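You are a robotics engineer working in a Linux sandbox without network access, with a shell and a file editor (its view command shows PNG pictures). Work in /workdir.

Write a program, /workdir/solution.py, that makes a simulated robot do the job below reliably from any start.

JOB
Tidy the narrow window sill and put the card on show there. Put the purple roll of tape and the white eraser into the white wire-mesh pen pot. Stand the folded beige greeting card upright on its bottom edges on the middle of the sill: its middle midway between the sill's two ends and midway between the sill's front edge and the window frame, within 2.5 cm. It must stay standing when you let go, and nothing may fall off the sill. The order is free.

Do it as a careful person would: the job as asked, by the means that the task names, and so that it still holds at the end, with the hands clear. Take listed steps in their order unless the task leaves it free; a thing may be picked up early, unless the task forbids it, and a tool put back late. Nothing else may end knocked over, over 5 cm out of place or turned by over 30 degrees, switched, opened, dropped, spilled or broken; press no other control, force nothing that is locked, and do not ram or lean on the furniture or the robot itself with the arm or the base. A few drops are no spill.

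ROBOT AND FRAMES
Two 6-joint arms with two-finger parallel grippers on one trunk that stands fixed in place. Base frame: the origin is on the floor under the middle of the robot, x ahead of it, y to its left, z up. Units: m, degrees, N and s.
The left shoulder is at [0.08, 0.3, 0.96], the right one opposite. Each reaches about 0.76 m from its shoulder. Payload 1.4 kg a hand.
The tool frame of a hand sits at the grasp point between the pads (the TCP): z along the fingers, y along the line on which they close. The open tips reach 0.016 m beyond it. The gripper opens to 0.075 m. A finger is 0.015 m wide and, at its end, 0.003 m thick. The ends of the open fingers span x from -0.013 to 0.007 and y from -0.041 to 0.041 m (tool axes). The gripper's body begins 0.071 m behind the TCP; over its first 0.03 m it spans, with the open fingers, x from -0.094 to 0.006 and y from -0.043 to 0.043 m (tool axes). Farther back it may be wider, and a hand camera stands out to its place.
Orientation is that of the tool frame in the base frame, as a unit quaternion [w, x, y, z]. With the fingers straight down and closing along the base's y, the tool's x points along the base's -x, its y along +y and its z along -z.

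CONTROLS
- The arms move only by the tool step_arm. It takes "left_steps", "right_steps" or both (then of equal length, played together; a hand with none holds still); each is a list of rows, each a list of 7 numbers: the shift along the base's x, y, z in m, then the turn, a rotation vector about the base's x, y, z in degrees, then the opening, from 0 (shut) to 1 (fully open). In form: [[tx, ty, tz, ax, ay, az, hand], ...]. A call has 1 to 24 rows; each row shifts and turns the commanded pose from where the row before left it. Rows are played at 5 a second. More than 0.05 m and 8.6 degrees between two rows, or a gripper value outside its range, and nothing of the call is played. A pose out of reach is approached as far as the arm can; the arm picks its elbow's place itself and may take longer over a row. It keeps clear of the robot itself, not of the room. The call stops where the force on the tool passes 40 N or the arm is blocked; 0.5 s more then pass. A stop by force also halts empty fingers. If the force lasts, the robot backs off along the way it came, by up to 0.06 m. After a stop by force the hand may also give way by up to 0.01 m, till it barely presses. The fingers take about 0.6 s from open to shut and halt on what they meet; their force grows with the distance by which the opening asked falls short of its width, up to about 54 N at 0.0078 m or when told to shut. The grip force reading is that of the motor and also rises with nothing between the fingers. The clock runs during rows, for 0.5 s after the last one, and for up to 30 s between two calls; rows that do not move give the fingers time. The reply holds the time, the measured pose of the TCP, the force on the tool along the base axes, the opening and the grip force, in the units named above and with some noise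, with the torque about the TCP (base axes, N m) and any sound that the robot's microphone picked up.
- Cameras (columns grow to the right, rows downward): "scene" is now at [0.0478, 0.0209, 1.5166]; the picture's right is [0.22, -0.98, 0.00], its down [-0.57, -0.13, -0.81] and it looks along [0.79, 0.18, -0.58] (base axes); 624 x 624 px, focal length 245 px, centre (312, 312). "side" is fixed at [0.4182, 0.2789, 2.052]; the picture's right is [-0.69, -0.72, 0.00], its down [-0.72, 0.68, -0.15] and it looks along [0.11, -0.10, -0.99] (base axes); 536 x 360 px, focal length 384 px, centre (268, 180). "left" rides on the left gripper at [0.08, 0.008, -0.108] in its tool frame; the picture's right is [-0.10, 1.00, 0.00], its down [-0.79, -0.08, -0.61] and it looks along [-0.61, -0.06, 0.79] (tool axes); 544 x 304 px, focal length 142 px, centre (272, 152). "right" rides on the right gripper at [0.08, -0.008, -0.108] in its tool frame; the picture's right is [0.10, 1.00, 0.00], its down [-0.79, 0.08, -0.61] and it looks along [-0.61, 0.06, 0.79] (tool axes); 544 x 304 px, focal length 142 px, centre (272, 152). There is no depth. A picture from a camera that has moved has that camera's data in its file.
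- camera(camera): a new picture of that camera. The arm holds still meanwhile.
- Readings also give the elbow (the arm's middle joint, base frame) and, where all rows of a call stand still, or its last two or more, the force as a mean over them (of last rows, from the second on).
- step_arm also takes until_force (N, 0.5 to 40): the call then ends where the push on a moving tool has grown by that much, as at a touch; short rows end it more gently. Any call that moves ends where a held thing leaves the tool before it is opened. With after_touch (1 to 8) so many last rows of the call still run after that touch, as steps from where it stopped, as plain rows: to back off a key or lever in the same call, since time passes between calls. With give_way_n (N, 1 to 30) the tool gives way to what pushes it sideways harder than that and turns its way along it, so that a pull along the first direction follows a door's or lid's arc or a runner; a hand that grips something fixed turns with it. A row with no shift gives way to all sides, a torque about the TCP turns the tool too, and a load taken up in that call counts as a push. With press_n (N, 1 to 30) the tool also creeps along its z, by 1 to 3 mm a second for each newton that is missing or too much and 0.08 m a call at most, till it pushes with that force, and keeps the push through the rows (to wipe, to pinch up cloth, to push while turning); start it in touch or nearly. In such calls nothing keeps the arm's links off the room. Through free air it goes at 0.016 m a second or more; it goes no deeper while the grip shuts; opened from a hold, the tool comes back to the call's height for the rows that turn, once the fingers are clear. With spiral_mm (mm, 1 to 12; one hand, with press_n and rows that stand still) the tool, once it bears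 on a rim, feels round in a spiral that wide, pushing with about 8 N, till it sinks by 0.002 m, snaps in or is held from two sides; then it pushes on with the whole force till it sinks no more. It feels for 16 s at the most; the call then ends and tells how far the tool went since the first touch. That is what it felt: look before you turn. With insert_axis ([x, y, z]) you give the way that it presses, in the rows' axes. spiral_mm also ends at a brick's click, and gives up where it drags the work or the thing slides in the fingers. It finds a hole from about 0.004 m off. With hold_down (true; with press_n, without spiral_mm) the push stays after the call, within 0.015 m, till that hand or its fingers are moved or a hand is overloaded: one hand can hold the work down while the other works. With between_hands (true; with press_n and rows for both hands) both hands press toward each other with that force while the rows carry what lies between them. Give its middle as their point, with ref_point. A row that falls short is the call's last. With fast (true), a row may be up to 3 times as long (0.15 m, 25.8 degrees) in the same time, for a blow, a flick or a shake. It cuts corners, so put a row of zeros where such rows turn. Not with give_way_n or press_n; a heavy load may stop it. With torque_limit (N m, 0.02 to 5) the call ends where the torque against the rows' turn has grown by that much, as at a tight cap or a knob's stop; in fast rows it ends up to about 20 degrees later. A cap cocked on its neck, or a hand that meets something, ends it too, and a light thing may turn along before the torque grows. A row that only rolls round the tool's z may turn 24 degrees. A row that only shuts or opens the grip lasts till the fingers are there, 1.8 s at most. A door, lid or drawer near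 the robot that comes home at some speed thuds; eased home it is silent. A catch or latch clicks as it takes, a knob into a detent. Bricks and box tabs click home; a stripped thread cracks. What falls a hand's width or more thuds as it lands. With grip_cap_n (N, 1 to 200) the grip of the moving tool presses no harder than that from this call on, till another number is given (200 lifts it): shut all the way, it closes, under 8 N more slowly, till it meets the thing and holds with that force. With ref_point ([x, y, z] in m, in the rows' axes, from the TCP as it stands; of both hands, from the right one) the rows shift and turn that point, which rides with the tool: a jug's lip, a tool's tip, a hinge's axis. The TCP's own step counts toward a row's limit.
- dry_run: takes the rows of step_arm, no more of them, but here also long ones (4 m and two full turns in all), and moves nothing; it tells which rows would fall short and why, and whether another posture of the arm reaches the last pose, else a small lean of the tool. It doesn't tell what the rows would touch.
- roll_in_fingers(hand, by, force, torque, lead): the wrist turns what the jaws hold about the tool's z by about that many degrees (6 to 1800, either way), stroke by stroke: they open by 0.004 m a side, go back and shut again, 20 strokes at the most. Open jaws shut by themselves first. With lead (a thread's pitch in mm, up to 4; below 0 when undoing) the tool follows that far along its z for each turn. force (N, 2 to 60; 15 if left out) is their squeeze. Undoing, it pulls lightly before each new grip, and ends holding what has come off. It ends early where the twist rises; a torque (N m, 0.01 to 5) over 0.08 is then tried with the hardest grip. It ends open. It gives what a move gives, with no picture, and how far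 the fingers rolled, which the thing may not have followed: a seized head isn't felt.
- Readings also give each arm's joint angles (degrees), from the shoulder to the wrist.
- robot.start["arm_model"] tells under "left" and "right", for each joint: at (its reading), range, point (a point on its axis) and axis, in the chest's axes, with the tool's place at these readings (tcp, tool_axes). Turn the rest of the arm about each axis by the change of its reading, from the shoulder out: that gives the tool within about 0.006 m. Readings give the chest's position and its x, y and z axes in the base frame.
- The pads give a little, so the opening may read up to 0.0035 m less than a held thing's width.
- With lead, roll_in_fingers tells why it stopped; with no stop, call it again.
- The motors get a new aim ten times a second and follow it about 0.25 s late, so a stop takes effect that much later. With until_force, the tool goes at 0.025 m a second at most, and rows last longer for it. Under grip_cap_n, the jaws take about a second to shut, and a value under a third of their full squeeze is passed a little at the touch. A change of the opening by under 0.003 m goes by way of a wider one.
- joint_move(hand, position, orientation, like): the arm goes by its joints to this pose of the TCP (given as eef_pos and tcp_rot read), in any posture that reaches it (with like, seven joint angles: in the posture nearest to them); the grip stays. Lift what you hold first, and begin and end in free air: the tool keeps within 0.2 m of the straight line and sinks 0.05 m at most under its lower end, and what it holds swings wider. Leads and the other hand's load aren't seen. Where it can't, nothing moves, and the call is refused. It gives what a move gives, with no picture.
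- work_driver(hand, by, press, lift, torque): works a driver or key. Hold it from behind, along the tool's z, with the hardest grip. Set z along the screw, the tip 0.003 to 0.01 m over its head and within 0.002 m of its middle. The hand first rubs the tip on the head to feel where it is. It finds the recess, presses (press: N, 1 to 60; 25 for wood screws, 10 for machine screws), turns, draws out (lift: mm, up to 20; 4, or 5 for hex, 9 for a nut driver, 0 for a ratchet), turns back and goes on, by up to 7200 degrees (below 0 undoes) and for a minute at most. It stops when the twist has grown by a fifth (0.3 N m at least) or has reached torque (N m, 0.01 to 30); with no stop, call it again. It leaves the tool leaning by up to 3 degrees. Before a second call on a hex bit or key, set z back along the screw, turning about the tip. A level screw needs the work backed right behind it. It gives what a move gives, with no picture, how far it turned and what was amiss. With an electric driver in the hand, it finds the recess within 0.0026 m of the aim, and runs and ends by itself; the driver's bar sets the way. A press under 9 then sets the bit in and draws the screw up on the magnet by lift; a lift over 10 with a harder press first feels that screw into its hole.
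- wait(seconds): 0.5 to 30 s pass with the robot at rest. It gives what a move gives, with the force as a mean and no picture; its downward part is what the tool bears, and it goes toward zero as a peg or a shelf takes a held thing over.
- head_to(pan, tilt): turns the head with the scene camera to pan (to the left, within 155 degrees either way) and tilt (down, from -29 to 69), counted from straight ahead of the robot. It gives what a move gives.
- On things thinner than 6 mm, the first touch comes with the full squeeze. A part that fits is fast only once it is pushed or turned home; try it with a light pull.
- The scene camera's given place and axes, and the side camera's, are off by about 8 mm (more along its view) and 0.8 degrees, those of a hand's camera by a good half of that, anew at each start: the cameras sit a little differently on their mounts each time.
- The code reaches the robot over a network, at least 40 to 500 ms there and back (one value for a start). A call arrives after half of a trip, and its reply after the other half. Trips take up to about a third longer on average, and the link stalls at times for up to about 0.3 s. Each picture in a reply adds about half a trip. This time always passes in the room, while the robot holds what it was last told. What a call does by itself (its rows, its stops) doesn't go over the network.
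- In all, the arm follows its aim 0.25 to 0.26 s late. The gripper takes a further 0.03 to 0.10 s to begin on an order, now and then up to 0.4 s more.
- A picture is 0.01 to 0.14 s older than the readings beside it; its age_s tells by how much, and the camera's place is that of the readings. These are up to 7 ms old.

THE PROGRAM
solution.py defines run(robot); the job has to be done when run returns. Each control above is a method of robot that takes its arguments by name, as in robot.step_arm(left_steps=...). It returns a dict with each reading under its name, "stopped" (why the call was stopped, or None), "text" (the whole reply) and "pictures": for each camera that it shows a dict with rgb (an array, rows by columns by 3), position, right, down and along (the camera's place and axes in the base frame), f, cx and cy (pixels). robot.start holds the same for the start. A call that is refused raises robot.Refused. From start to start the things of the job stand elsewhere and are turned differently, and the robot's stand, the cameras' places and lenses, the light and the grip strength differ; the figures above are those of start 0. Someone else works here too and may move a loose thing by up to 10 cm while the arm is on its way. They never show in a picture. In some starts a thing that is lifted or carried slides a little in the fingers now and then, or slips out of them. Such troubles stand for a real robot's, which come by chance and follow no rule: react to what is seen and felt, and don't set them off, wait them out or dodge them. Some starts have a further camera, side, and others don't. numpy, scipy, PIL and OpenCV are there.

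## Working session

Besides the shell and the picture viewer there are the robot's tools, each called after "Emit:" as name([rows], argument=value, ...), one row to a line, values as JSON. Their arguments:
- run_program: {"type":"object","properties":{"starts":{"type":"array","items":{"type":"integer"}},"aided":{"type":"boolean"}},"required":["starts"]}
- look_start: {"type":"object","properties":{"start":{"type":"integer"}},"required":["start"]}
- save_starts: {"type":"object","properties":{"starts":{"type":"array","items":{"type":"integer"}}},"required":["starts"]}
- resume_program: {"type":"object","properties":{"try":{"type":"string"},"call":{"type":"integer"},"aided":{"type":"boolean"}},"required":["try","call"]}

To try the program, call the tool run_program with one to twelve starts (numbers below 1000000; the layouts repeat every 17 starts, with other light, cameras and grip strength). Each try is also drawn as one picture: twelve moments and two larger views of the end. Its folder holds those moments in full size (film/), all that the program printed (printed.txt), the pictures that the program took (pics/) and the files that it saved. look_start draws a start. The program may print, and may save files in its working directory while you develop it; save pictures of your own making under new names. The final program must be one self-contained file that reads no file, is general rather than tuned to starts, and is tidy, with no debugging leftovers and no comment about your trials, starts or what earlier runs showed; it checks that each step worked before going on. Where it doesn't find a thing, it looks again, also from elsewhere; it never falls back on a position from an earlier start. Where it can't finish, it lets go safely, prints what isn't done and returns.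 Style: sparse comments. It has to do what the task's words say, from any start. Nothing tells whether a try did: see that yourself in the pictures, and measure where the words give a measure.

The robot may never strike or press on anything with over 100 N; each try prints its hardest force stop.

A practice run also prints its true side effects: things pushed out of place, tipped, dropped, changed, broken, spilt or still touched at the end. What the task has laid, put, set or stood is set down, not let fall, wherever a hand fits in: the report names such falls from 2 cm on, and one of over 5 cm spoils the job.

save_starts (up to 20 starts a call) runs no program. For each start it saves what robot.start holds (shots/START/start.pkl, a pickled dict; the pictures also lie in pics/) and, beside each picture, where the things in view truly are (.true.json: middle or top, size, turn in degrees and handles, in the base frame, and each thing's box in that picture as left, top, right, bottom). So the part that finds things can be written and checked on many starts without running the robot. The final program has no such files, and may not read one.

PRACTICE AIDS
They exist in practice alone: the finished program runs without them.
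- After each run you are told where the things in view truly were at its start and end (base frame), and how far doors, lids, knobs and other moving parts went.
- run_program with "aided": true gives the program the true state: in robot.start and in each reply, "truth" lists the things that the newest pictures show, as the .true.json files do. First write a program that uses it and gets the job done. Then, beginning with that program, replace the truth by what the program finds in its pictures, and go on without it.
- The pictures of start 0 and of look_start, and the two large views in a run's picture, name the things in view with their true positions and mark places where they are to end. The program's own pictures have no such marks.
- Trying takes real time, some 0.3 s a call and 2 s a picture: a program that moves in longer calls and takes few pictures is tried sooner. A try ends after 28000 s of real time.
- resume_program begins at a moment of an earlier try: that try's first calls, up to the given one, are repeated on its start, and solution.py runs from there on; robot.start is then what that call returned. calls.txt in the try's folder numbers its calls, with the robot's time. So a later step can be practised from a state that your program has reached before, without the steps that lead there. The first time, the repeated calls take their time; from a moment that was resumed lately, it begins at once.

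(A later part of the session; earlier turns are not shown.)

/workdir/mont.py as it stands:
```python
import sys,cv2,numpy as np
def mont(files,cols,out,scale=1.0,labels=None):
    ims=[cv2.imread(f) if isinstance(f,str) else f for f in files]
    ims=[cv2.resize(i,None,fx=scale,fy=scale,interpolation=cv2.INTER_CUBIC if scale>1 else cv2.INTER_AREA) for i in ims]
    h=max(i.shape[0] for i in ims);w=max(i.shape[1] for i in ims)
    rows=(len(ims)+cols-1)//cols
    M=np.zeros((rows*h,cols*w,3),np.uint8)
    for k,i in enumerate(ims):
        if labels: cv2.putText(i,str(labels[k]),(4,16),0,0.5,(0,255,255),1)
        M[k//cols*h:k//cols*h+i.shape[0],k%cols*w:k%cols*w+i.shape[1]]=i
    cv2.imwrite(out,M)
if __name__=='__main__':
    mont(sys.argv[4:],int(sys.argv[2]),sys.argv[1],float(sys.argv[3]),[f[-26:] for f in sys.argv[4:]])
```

View /workdir/v/a.png

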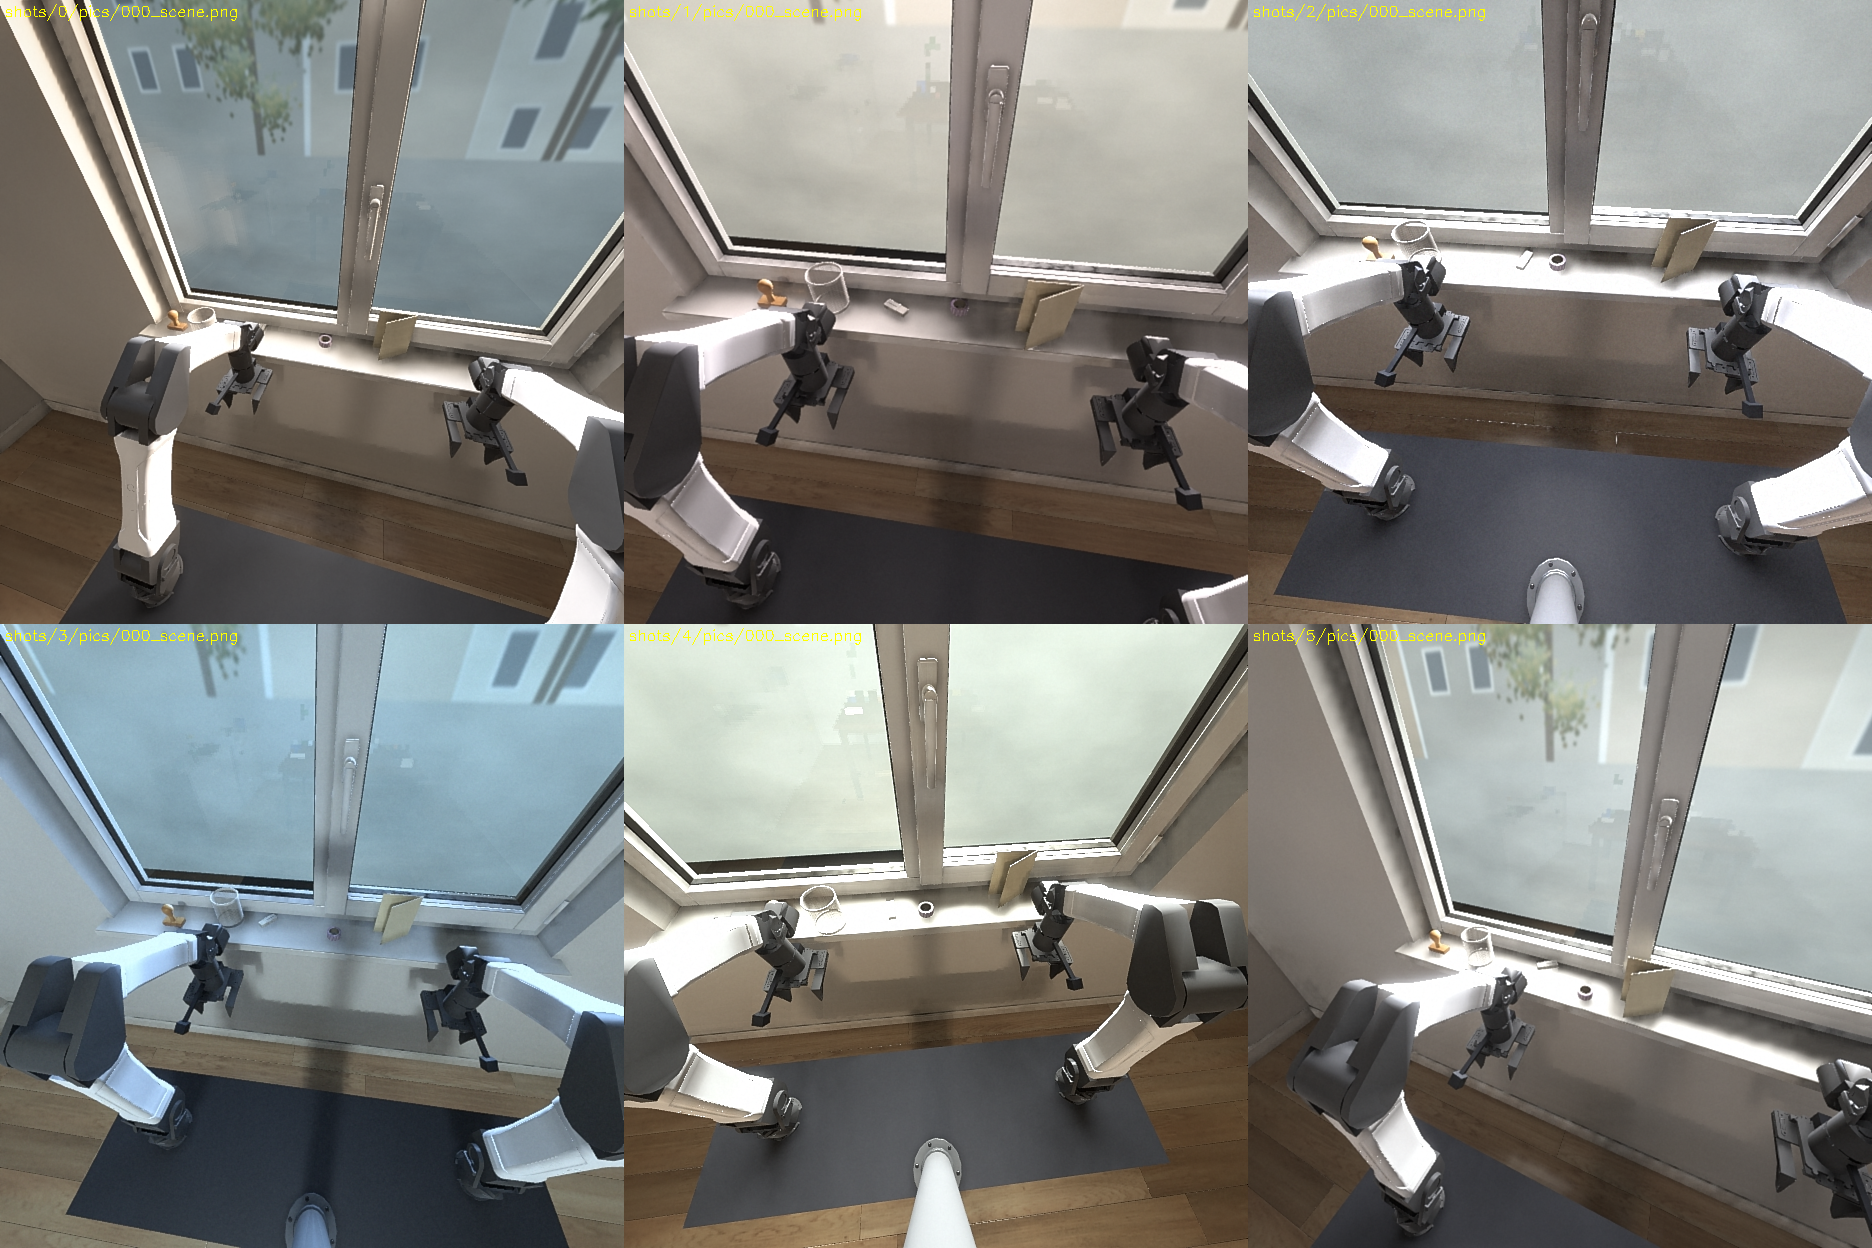

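View /workdir/v/b.png

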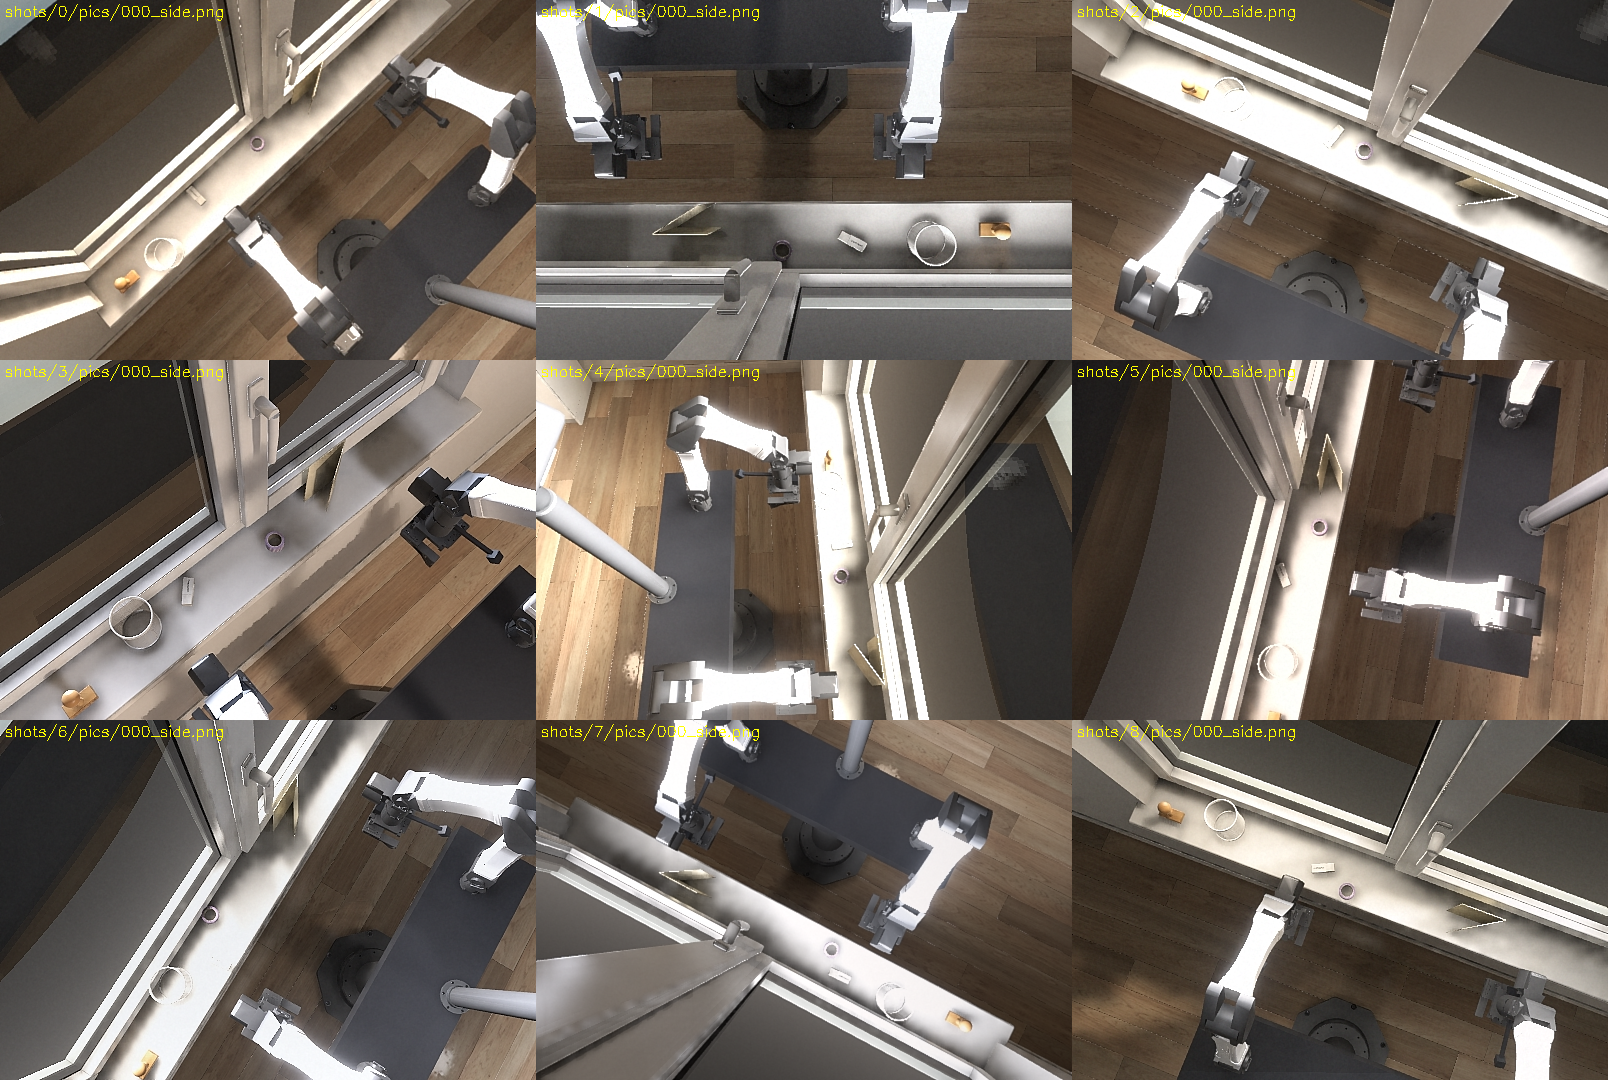

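View /workdir/v/c.png

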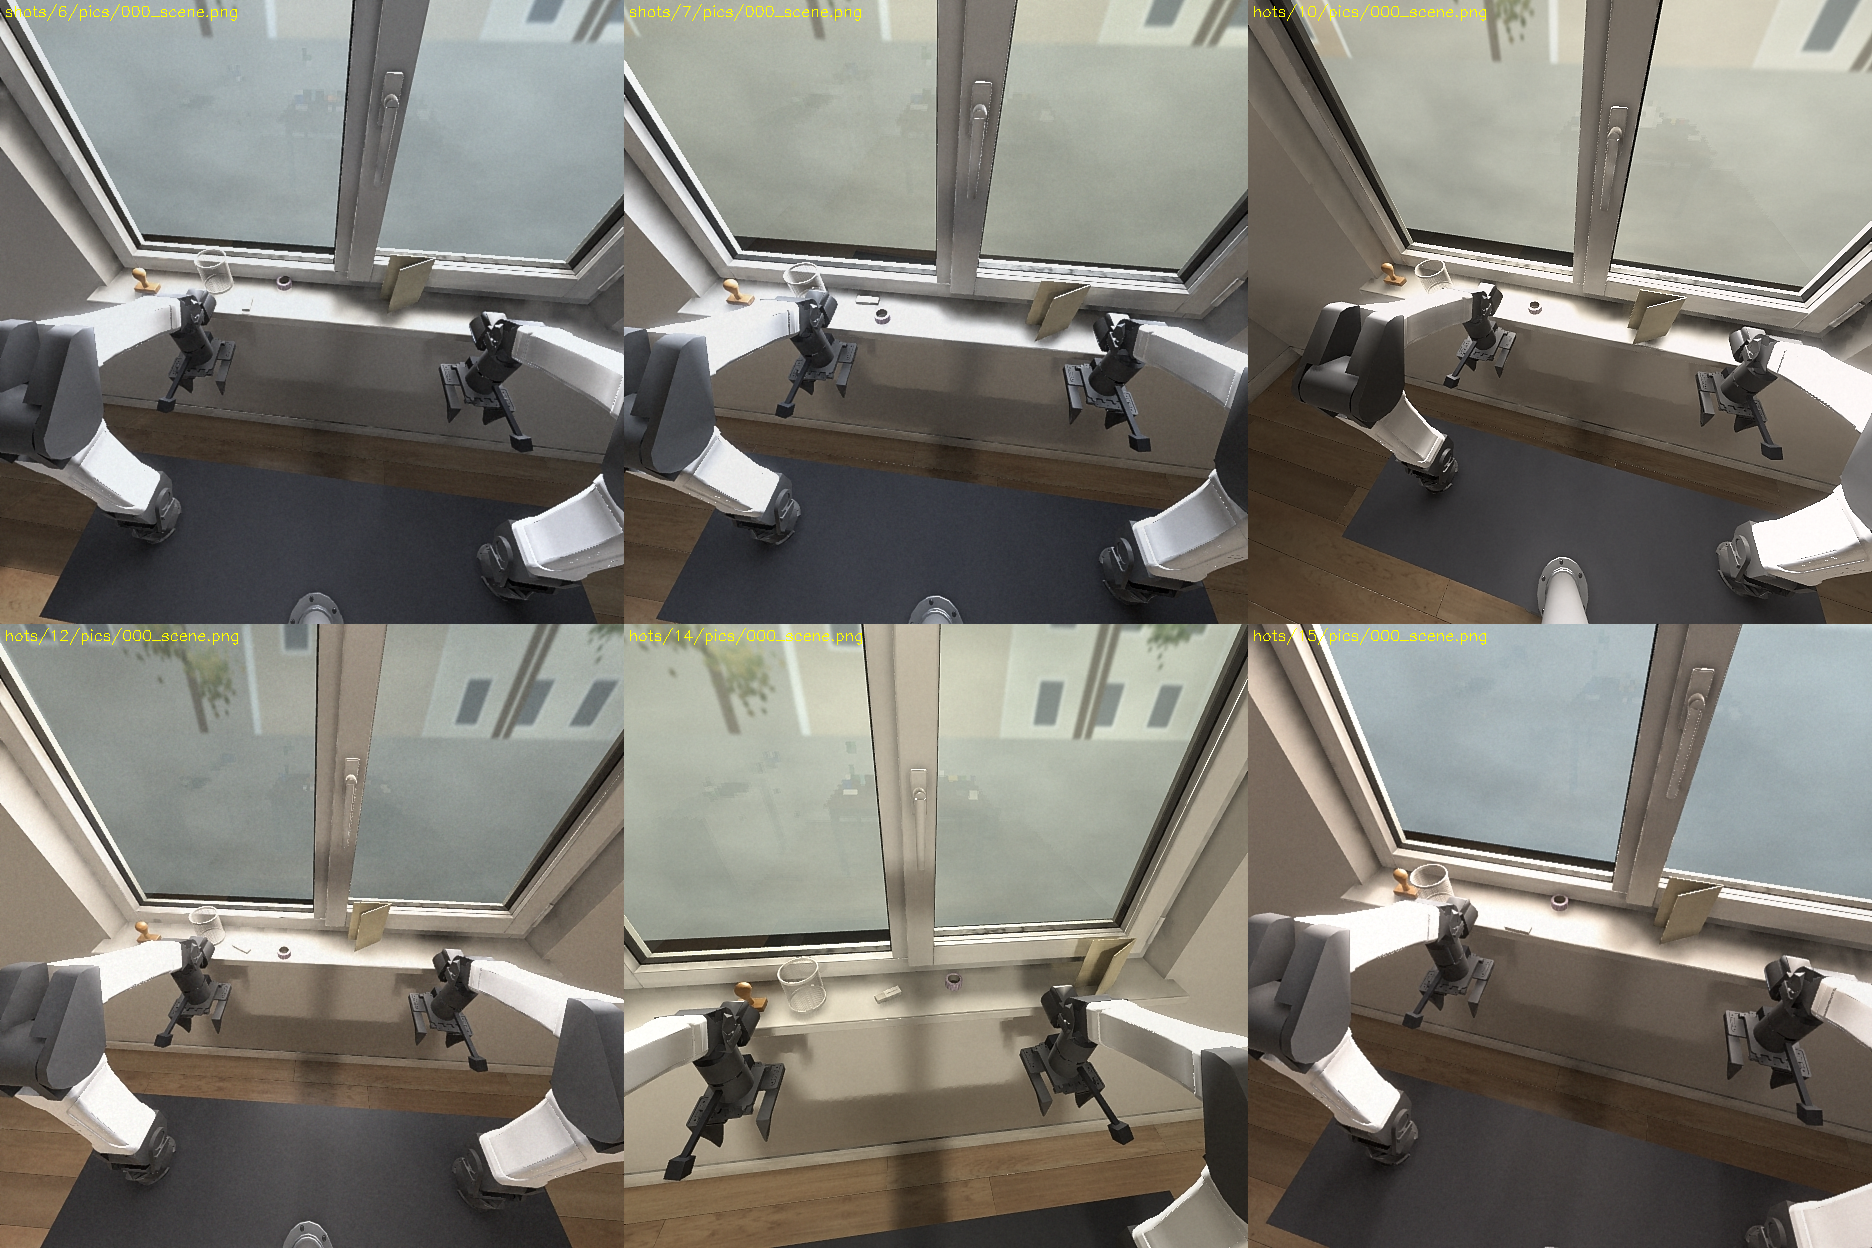

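```bash
cd /workdir; cat > util.py <<'E'
import pickle,json,glob,sys,numpy as np,cv2
from mont import mont
def load(i):
    s=pickle.load(open(f'shots/{i}/start.pkl','rb'))
    T={}
    for f in glob.glob(f'shots/{i}/pics/*.true.json'):
        for t in json.load(open(f))['things']: T[t['name']]=t
    return s,T
def proj(p,P):
    d=np.asarray(P,float)-p['position']
    z=d@p['along']
    return np.stack([p['cx']+p['f']*(d@p['right'])/z,p['cy']+p['f']*(d@p['down'])/z],-1)
def rect(p,z,x0,x1,y0,y1,res):
    xs=np.arange(x1,x0,-res);ys=np.arange(y1,y0,-res)
    X,Y=np.meshgrid(xs,ys,indexing='ij')
    uv=proj(p,np.stack([X,Y,np.full_like(X,z)],-1)).astype(np.float32)-0.5
    return cv2.remap(p['rgb'],uv[...,0],uv[...,1],cv2.INTER_CUBIC)
E
python3 -c "
from util import *
out=[]
for i,c in [(1,'side'),(3,'side'),(2,'side'),(1,'scene'),(3,'scene'),(14,'scene')]:
    s,T=load(i);x,y,_=T['window sill']['top']
    r=0.001
    im=rect(s['pictures'][c],0.95,x-0.1,x+0.16,y-0.75,y+0.75,r)[...,::-1].copy()
    for dx in (-0.0575,0,0.0575,0.1): 
        for k in range(0,1500,100): cv2.line(im,(k,int((0.16-dx)/r)),(k+20,int((0.16-dx)/r)),(0,255,0),1)
    for dy in (-0.694,0,0.694): cv2.line(im,(int((0.75-dy)/r),0),(int((0.75-dy)/r),300),(0,0,255),1)
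    for t in T.values():
        if 'centre' in t: cv2.circle(im,(int((y+0.75-t['centre'][1])/r),int((x+0.16-t['centre'][0])/r)),2,(255,0,0),-1)
    out.append(im)
mont(out,1,'v/a.png')
"
```

```text
(no output)
```

View /workdir/v/a.png

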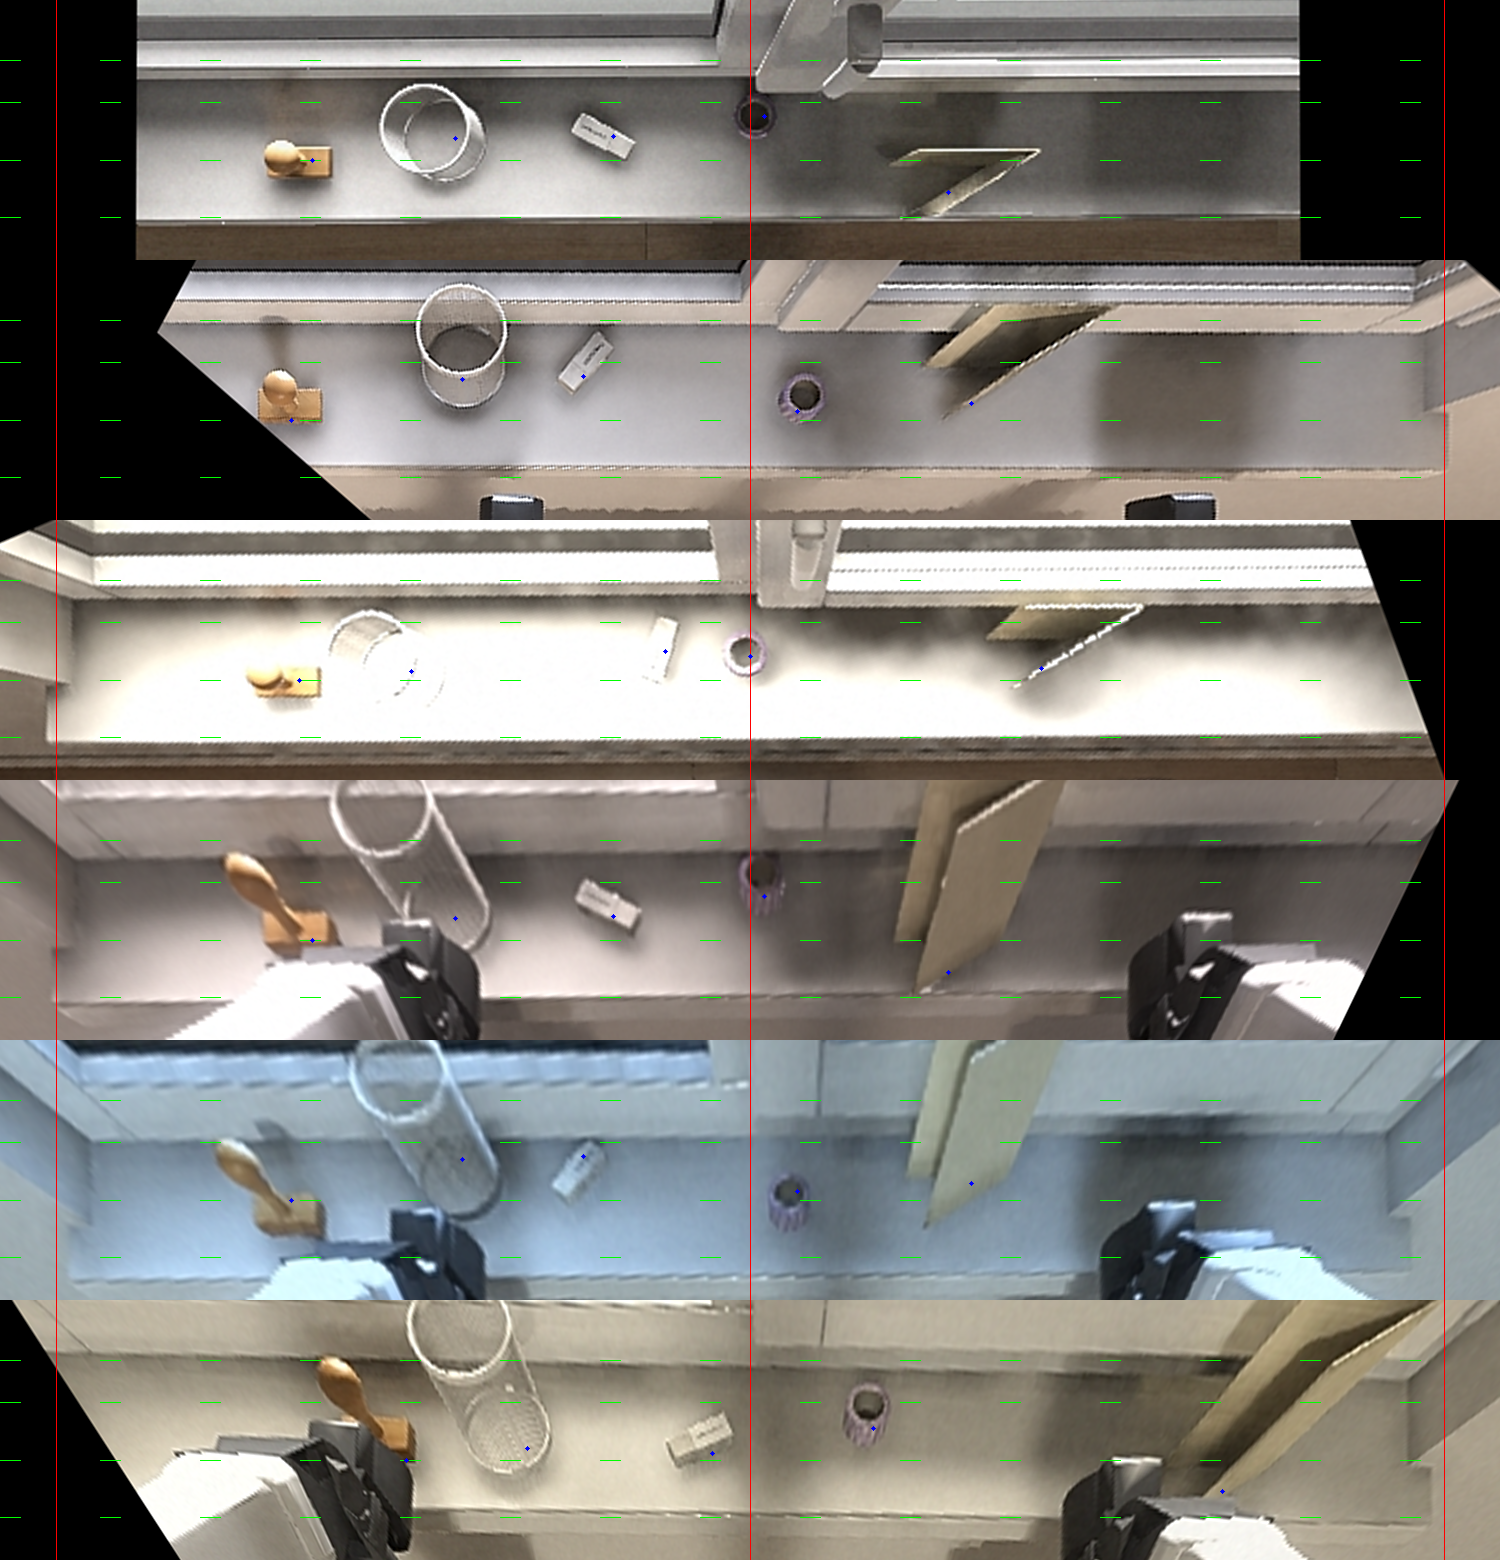

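```bash
cd /workdir; python3 -c "
from util import *
from scipy.spatial.transform import Rotation as Ro
out=[]
for i,h in [(3,'left'),(14,'right')]:
    s,T=load(i);p=s['pictures'][h]
    q=s[h+'_tcp_rot'];R=Ro.from_quat([*q[1:],q[0]]).as_matrix();t=np.array(s[h+'_eef_pos'])
    print((p['position']-t)@R,p['right']@R,p['down']@R,p['along']@R)
    for yy in (-0.0375,0.0375):
        r=0.0004
        X,Z=np.meshgrid(np.arange(-0.13,0.04,r),np.arange(-0.13,0.04,r))
        P=np.stack([X,np.full_like(X,yy),Z],-1)@R.T+t
        uv=proj(p,P).astype(np.float32)-.5
        im=cv2.remap(p['rgb'],uv[...,0],uv[...,1],cv2.INTER_CUBIC)[...,::-1].copy()
        im=(255*(im/255.)**0.6).astype(np.uint8)
        for a in np.arange(-0.12,0.04,0.02):
            for b in np.arange(-0.12,0.04,0.02):
                cv2.circle(im,(int(round((a+.13)/r)),int(round((b+.13)/r))),2 if abs(a)+abs(b)>1e-6 else 4,(0,255,0),-1)
        out.append(im)
mont(out,4,'v/a.png')
o=[]
for i,c,b in [(14,'scene',(20,360,180,570)),(14,'scene',(380,350,540,560)),(4,'side',(190,50,350,180)),(3,'side',(390,90,536,230))]:
    s,T=load(i);im=s['pictures'][c]['rgb'][b[1]:b[3],b[0]:b[2],::-1]
    o.append((255*(im/255.)**0.6).astype(np.uint8))
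mont(o,4,'v/b.png',2.65)
mont(['v/a.png','v/b.png'],1,'v/a.png')
"
```

```text
[ 0.08005681  0.00710344 -0.10725739] [-9.85422493e-02  9.95137664e-01  6.83129922e-05] [-0.78726334 -0.07793585 -0.61169751] [-0.60878352 -0.06037898  0.79103736]
[ 0.07883269 -0.00835474 -0.10769691] [ 9.84624597e-02  9.95115755e-01 -9.15193731e-04] [-0.78691709  0.07726951 -0.61237436] [-0.60918563  0.06100602  0.7907037 ]
```

View /workdir/v/a.png

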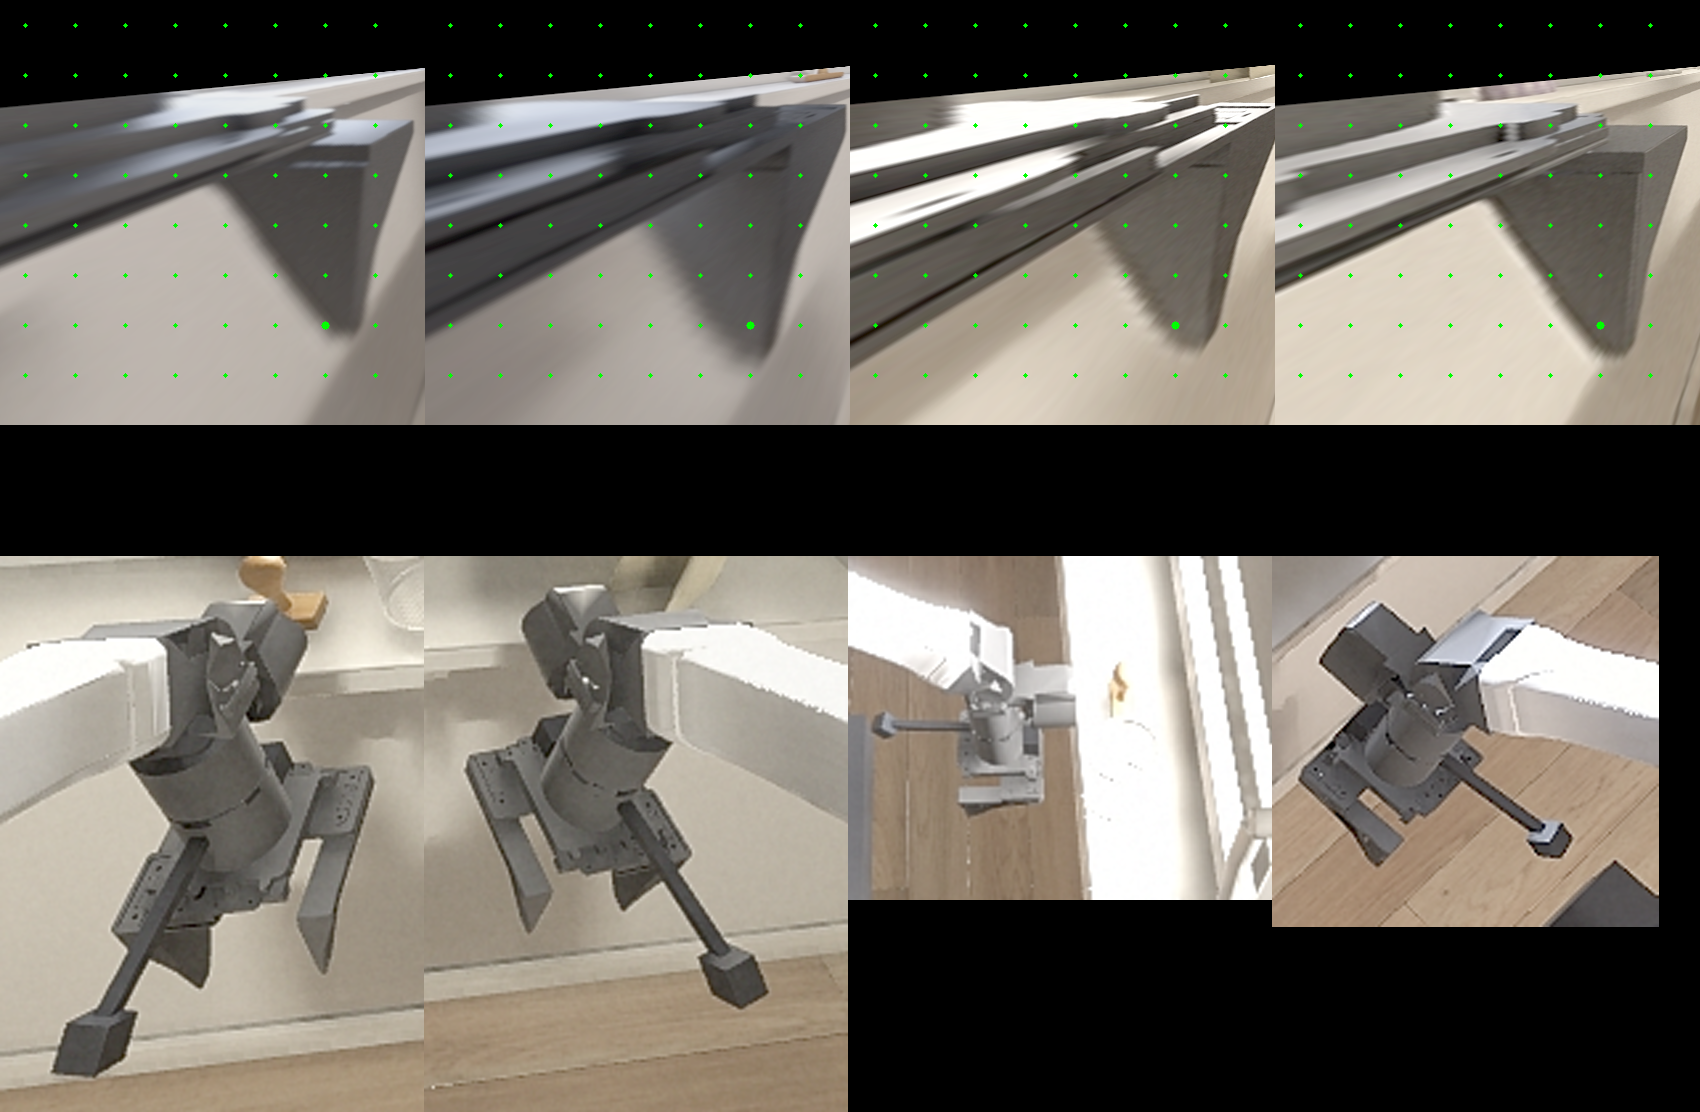

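```bash
cd /workdir; cat > kin.py <<'E'
import numpy as np
from scipy.spatial.transform import Rotation as Rot

def rotv(v):
    return Rot.from_rotvec(v).as_matrix()

def logr(R):
    return Rot.from_matrix(R).as_rotvec()

def aim(heading, tilt, bank=0.0):
    """Tool axes: fingers tilted by `tilt` from straight down toward `heading`."""
    return Rot.from_euler('ZXY', [heading, bank, 180 - tilt], degrees=True).as_matrix()

class Kin:
    def __init__(s, start, hand):
        m = start['arm_model'][hand]
        k = [0, 1, 3, 4, 5, 6]
        c = np.array(start['chest position'])
        s.at = np.radians(np.array(m['at'])[k])
        s.rng = np.radians(np.array(m['range'])[k])
        s.pt = np.array(m['point'])[k] + c
        s.ax = np.array(m['axis'])[k]
        s.ax /= np.linalg.norm(s.ax, axis=1)[:, None]
        s.tcp = np.array(m['tcp']) + c
        s.R = Rot.from_matrix(np.array(m['tool_axes']).T).as_matrix()
    def fk(s, q):
        R, t = np.eye(3), np.zeros(3)
        P, A = [], []
        for p, a, d in zip(s.pt, s.ax, q - s.at):
            P.append(R @ p + t); A.append(R @ a)
            r = rotv(a * d)
            t = t + R @ (p - r @ p); R = R @ r
        return R @ s.tcp + t, R @ s.R, np.array(P), np.array(A)
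    def ik(s, p, R, q=None):
        q = s.at.copy() if q is None else q.copy()
        for _ in range(60):
            t, r, P, A = s.fk(q)
            e = np.r_[p - t, 0.2 * logr(R @ r.T)]
            if np.linalg.norm(e) < 1e-4: break
            J = np.r_[np.cross(A, t - P).T, 0.2 * A.T]
            d = np.linalg.solve(J.T @ J + 1e-5 * np.eye(6), J.T @ e)
            q = np.clip(q + d * min(1, 0.4 / np.abs(d).max()), s.rng[:, 0], s.rng[:, 1])
        return q, np.linalg.norm(e)
E
python3 -c "
from kin import *;from util import load
np.set_printoptions(precision=3,suppress=True)
s,T=load(0);L=Kin(s,'left');R=Kin(s,'right')
print(aim(0,0),aim(0,30))
for K,p,h,t in [(L,(.3,.3,1.1),0,0),(L,(.4,.3,1.1),0,0),(L,(.45,.3,1.1),0,10),(L,(.4,.3,1.15),0,20),(L,(.65,.1,.96),0,35),(L,(.58,-.12,.96),0,35),(L,(.58,-.12,.96),-30,35),(L,(.63,.53,1.1),0,25),(L,(.48,.23,1.1),0,25),(R,(.6,-.1,1.085),-58,25),(R,(.6,.1,1.085),-58,25),(R,(.6,.1,1.085),-40,25),(R,(.6,.1,1.085),-30,15),(L,(.6,.1,1.085),-58,45),(L,(.52,-.26,1.085),-58,45),(L,(.52,-.47,1.085),-58,75),(L,(.55,-.24,1.05),-58,75),(R,(.5,-.47,1.085),-58,35)]:
    q,e=K.ik(np.array(p),aim(h,t));print('L' if K is L else 'R',p,h,t,np.degrees(q).round(),round(e,4),K.fk(q)[2][3:5].ravel())
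"
```

```text
[[-1.  0.  0.]
 [ 0.  1.  0.]
 [-0.  0. -1.]] [[-0.866  0.     0.5  ]
 [ 0.     1.     0.   ]
 [-0.5    0.    -0.866]]
L (0.3, 0.3, 1.1) 0 0 [-0. 11. 59. 88. 90. -0.] 0.1185 [0.343 0.3   1.357 0.407 0.3   1.303]
L (0.4, 0.3, 1.1) 0 0 [-0. 33. 25. 87. 90. -0.] 0.2222 [0.397 0.3   1.365 0.472 0.3   1.328]
L (0.45, 0.3, 1.1) 0 10 [-0. 47.  2. 88. 90. -0.] 0.106 [0.421 0.3   1.345 0.5   0.3   1.317]
L (0.4, 0.3, 1.15) 0 20 [-0. 29. 19. 88. 90. -0.] 0.0907 [0.351 0.3   1.399 0.431 0.3   1.373]
L (0.65, 0.1, 0.96) 0 35 [ 21.  72.   2.  72. 102.  17.] 0.0384 [0.518 0.127 1.167 0.588 0.101 1.127]
L (0.58, -0.12, 0.96) 0 35 [ 42.  63.  25.  64. 113.  37.] 0.0961 [ 0.427 -0.035  1.151  0.479 -0.082  1.104]
L (0.58, -0.12, 0.96) -30 35 [40. 62. 25. 57. 96.  8.] 0.0751 [ 0.441 -0.018  1.153  0.499 -0.066  1.115]
L (0.63, 0.53, 1.1) 0 25 [-23.  60.   2.  88.  80. -21.] 0.1209 [0.464 0.472 1.257 0.529 0.5   1.212]
L (0.48, 0.23, 1.1) 0 25 [10. 34. 31. 88. 94.  9.] 0.0134 [0.419 0.235 1.337 0.487 0.223 1.289]
R (0.6, -0.1, 1.085) -58 25 [ 23.  58.   7.  88. 115.  80.] 0.0988 [ 0.463 -0.126  1.26   0.526 -0.099  1.213]
R (0.6, 0.1, 1.085) -58 25 [ 39.  60.  12.  88. 116.  95.] 0.1758 [ 0.42  -0.008  1.224  0.469  0.031  1.169]
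R (0.6, 0.1, 1.085) -40 25 [ 39.  61.  10.  88. 115.  76.] 0.1747 [ 0.42  -0.009  1.224  0.47   0.031  1.17 ]
R (0.6, 0.1, 1.085) -30 15 [ 36.  64.   5.  88. 104.  64.] 0.1742 [ 0.432 -0.026  1.224  0.485  0.013  1.172]
L (0.6, 0.1, 1.085) -58 45 [ 14.  59.   2.  83.  61. -34.] 0.0422 [0.478 0.193 1.268 0.551 0.174 1.231]
L (0.52, -0.26, 1.085) -58 45 [50. 55. 25. 55. 84. -6.] 0.1369 [ 0.362 -0.055  1.216  0.414 -0.116  1.193]
L (0.52, -0.47, 1.085) -58 75 [59. 61. 34.  8. 91.  1.] 0.1744 [ 0.315 -0.131  1.124  0.357 -0.201  1.146]
L (0.55, -0.24, 1.05) -58 75 [45. 58. 36. 10. 78. -3.] 0.012 [ 0.407 -0.049  1.144  0.464 -0.107  1.164]
R (0.5, -0.47, 1.085) -58 35 [-16.  39.  29.  84. 112.  36.] 0.0 [ 0.436 -0.41   1.312  0.502 -0.43   1.265]
```

```bash
cd /workdir; cat > explib.py <<'E'
import pickle, time
class Ex:
    def __init__(s, robot):
        s.r = robot; s.last = robot.start; s.log = []
        s.K = {h: Kin(robot.start, h) for h in ('left', 'right')}
        s.open = {'left': 1.0, 'right': 1.0}
        s.log.append(('start', robot.start))
    def pose(s, h):
        q = s.last[h + '_tcp_rot']
        return np.array(s.last[h + '_eef_pos']), Rot.from_quat([*q[1:], q[0]]).as_matrix()
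    def take(s, tag, r):
        s.log.append((tag, dict(r)))
        if 'left_eef_pos' in r or 'right_eef_pos' in r:
            s.last = {**s.last, **r}
        return r
    def go(s, h, p, R=None, o=None, step=0.03, tag='go', **kw):
        p0, R0 = s.pose(h)
        R = R0 if R is None else R
        if o is not None: s.open[h] = o
        d = np.array(p) - p0; w = np.degrees(logr(R @ R0.T))
        n = int(max(1, np.ceil(np.linalg.norm(d) / step), np.ceil(np.linalg.norm(w) / 6)))
        n = min(n, 24)
        r = s.take(tag, s.r.step_arm(**{h + '_steps': [[*(d / n), *(w / n), s.open[h]]] * n}, **kw))
        p1, R1 = s.pose(h)
        print(tag, h, np.round(p, 3), 'err', np.round(1000 * (p1 - p), 1), np.degrees(logr(R1 @ R.T)).round(1), 'F', r[h + '_force'], 'w', r[h + '_grip_width'], r[h + '_grasp_force'], r['stopped'], list(r.get('pictures', {})), r['clock'])
        return r
    def cam(s, c, tag='cam'):
        return s.take(tag, s.r.camera(camera=c))
    def save(s):
        pickle.dump(s.log, open('log.pkl', 'wb'))
E
cat > e1.py <<'E'
def run(robot):
    E = Ex(robot)
    try:
        r = E.go('left', (.36, .3, 1.05), aim(0, 30)); print(r['text'])
        E.go('right', (.36, -.3, 1.05), aim(0, 30))
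        E.go('left', (.42, .25, 1.12), aim(0, 40))
        r = E.cam('left', 'sill'); print(r['text'], r.keys())
        E.go('left', (.48, .2, 1.03), aim(0, 35))
        E.cam('left', 'sill')
        E.go('left', (.38, .12, 1.10), aim(0, 90))
        E.cam('left', 'win')
        E.go('right', (.30, -.15, 1.10), aim(0, 90))
        E.go('right', (.30, -.03, 1.12), aim(80, 60))
        E.cam('right', 'hand')
        E.go('left', (.38, .12, 1.10), o=0.3)
        E.cam('right', 'hand')
        E.go('left', (.38, .12, 1.10), aim(0, 90) @ rotv([0, 0, -np.pi / 2]))
        E.cam('right', 'hand')
        E.cam('scene', 'hand')
        E.cam('side', 'hand')
    finally:
        E.save()
E
cat kin.py explib.py e1.py > solution.py
```

```text
(no output)
```

Emit:
run_program(starts=[1], aided=true)

```text
start 1: the program ran to its end; ended at 29 s after 17 calls; force stops 0; side effects: none; picture: runs/002_start1/film.png
truly, at the start (base frame, m): washi tape roll middle [0.594, 0.036, 0.96], turned 81.0 degrees; pen pot middle [0.572, 0.345, 0.999], turned -133.0 degrees; eraser middle [0.574, 0.187, 0.956], turned -118.0 degrees; greeting card middle [0.518, -0.148, 1.024], turned 90.0 degrees; window sill top [0.55, 0.05, 0.95], turned -90.0 degrees; rubber stamp middle [0.55, 0.488, 0.989], turned 90.0 degrees
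truly, at the end (base frame, m): washi tape roll middle [0.594, 0.036, 0.96], turned 81.0 degrees; pen pot middle [0.572, 0.345, 0.999], turned -133.0 degrees; eraser middle [0.574, 0.187, 0.956], turned -118.0 degrees; greeting card middle [0.518, -0.148, 1.024], turned 90.0 degrees; window sill top [0.55, 0.05, 0.95], turned -90.0 degrees; window handle middle [0.579, 0.006, 1.347], turned to 0.0 degrees (shut 0.0, open 90.0); rubber stamp middle [0.55, 0.488, 0.989], turned 90.0 degrees
truly, parts that move: window handle turns from 0 (shut) to 90 (open) degrees: 0 at the start, 0 to 0 on the way, 0 at the end
go left [0.36 0.3  1.05] err [ 0.  -1.  -3.5] [ 0.1  0.5 -0.2] F [2.6, 0.4, 0.0] w 0.0749 0.0 None [] 2.1
clock: 2.1
left_eef_pos: [0.36, 0.299, 1.0465]
left_tcp_rot: [0.255, 0.002, 0.967, 0.0]
left_force: [2.6, 0.4, 0.0]
left_torque: [-0.01, -0.02, -0.03]
left_grip_width: 0.0749
left_grasp_force: 0.0
left_joint angles: [0.2, -9.9, 0.0, 100.6, 59.9, 90.0, -0.1]
left_elbow: [0.0349, 0.2999, 1.2201]
right_eef_pos: [0.3056, -0.2996, 0.8845]
right_tcp_rot: [0.001, -0.001, 1.0, 0.003]
right_force: [0.2, 0.1, 0.2]
right_torque: [0.0, 0.03, 0.02]
right_grip_width: 0.0749
right_grasp_force: 0.2
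right_joint angles: [-0.1, 7.9, 0.0, 118.4, 53.6, 89.7, -0.2]
right_elbow: [0.1161, -0.3001, 1.2211]
left joints allow a turn about the tool's z of: [120.0, -120.0]
chest position: [0.0, -0.0002, 0.96]
chest axes: [[1.0, 0.0, 0.0], [0.0, 1.0, 0.0], [0.0, 0.0, 1.0]]
head pan, tilt: [8.5, 45.3]
go right [ 0.36 -0.3   1.05] err [ 0.7 -0.7 -2.7] [0.2 0.7 0.1] F [-2.7, 0.1, -4.5] w 0.0749 0.1 None [] 4.2
go left [0.42 0.25 1.12] err [-1.   0.6  2.7] [-0.1 -0.6 -0. ] F [-6.6, 2.2, -7.6] w 0.0749 0.0 None [] 6.0
taken dict_keys(['stopped', 'text', 'taken', 'truth', 'pictures'])
go left [0.48 0.2  1.03] err [-3.4  1.4  0. ] [-0.1  0.4  0.2] F [-2.0, 0.9, -0.7] w 0.0749 0.0 None [] 8.6
go left [0.38 0.12 1.1 ] err [ 4.8 -1.7  1.8] [-0.2  0.  -0. ] F [2.2, -0.8, 2.2] w 0.0749 0.0 None [] 12.2
go right [ 0.3  -0.15  1.1 ] err [ 0.  -0.1  2.3] [ 0.1 -0.4 -0.1] F [2.9, -0.7, 3.1] w 0.0749 0.0 None [] 16.1
go right [ 0.3  -0.03  1.12] err [-0.7  0.2 -1.1] [ 0.1 -0.2 -0.1] F [-4.4, -0.6, -4.6] w 0.0749 0.1 None [] 20.0
go left [0.38 0.12 1.1 ] err [0.9 0.7 0.7] [-0.1 -0.3 -0.1] F [1.7, -1.9, 0.7] w 0.0227 0.2 None [] 22.4
go left [0.38 0.12 1.1 ] err [-2.7  1.   2.9] [0.5 0.1 0.1] F [0.0, -2.5, 1.6] w 0.0227 0.1 None [] 26.9
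```

```bash
cd /workdir; ls -R runs/002_start1 | head -50; cat runs/002_start1/calls.txt | cut -c1-150; python3 -c "
from util import *
L=pickle.load(open('runs/002_start1/log.pkl','rb'))
ims=[p['rgb'][...,::-1] for t,r in L[1:] for c,p in r.get('pictures',{}).items() if c in('left','right')]
mont(ims,2,'v/a.png',1.6)
print(L[4][1]['truth'])
"
```

```text
runs/002_start1:
calls.txt
film
film.png
log.pkl
pics
printed.txt
solution.py

runs/002_start1/film:
00_0s.png
01_6s.png
02_6s.png
03_12s.png
04_12s.png
05_20s.png
06_20s.png
07_27s.png
08_27s.png
09_28s.png
10_28s.png
11_29s.png

runs/002_start1/pics:
000_left.json
000_left.png
000_right.json
000_right.png
000_scene.json
000_scene.png
000_side.json
000_side.png
005_left.json
005_left.png
007_left.json
007_left.png
010_left.json
010_left.png
014_right.json
014_right.png
016_right.json
016_right.png
019_right.json
019_right.png
020_scene.json
020_scene.png
021_side.json
021_side.png
1 2.1 s step_arm
2 4.2 s step_arm
3 6.0 s step_arm
4 6.4 s camera
5 8.6 s step_arm
6 9.0 s camera
7 12.2 s step_arm
8 12.6 s camera
9 16.1 s step_arm
10 20.0 s step_arm
11 20.5 s camera
12 22.4 s step_arm
13 22.8 s camera
14 26.9 s step_arm
15 27.4 s camera
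16 28.0 s camera
17 28.7 s camera
[{'name': 'washi tape roll', 'centre': [0.594, 0.036, 0.96], 'size': [0.042, 0.042, 0.02], 'yaw': 81.0, 'tilt': 0, 'foot_top_z': [0.95, 0.97]}, {'name': 'pen pot', 'centre': [0.572, 0.345, 0.999], 'size': [0.08, 0.08, 0.098], 'yaw': -133.0, 'tilt': 0, 'foot_top_z': [0.95, 1.048]}, {'name': 'eraser', 'centre': [0.574, 0.187, 0.956], 'size': [0.062, 0.022, 0.012], 'yaw': -118.0, 'tilt': 0, 'foot_top_z': [0.95, 0.962]}, {'name': 'greeting card', 'centre': [0.518, -0.148, 1.024], 'size': [0.105, 0.056, 0.148], 'yaw': 90.0, 'tilt': 0, 'foot_top_z': [0.95, 1.098], 'handles': [[0.546, -0.148, 1.09]]}, {'name': 'window sill', 'top': [0.55, 0.05, 0.95], 'size': [1.388, 0.115], 'yaw': -90.0}, {'name': 'rubber stamp', 'centre': [0.55, 0.488, 0.989], 'size': [0.062, 0.031, 0.078], 'yaw': 90.0, 'tilt': 0, 'foot_top_z': [0.95, 1.028], 'handles': [[0.55, 0.488, 1.011]]}, {'name': 'window handle', 'centre': [0.579, 0.006, 1.347], 'handles': [[0.571, 0.006, 1.308]], 'moves': 'turns', 'axis': [-1.0, 0.0, 0.0], 'pivot': [0.613, 0.006, 1.388], 'now': 0.0, 'shut_open': [0.0, 90.0]}]
```

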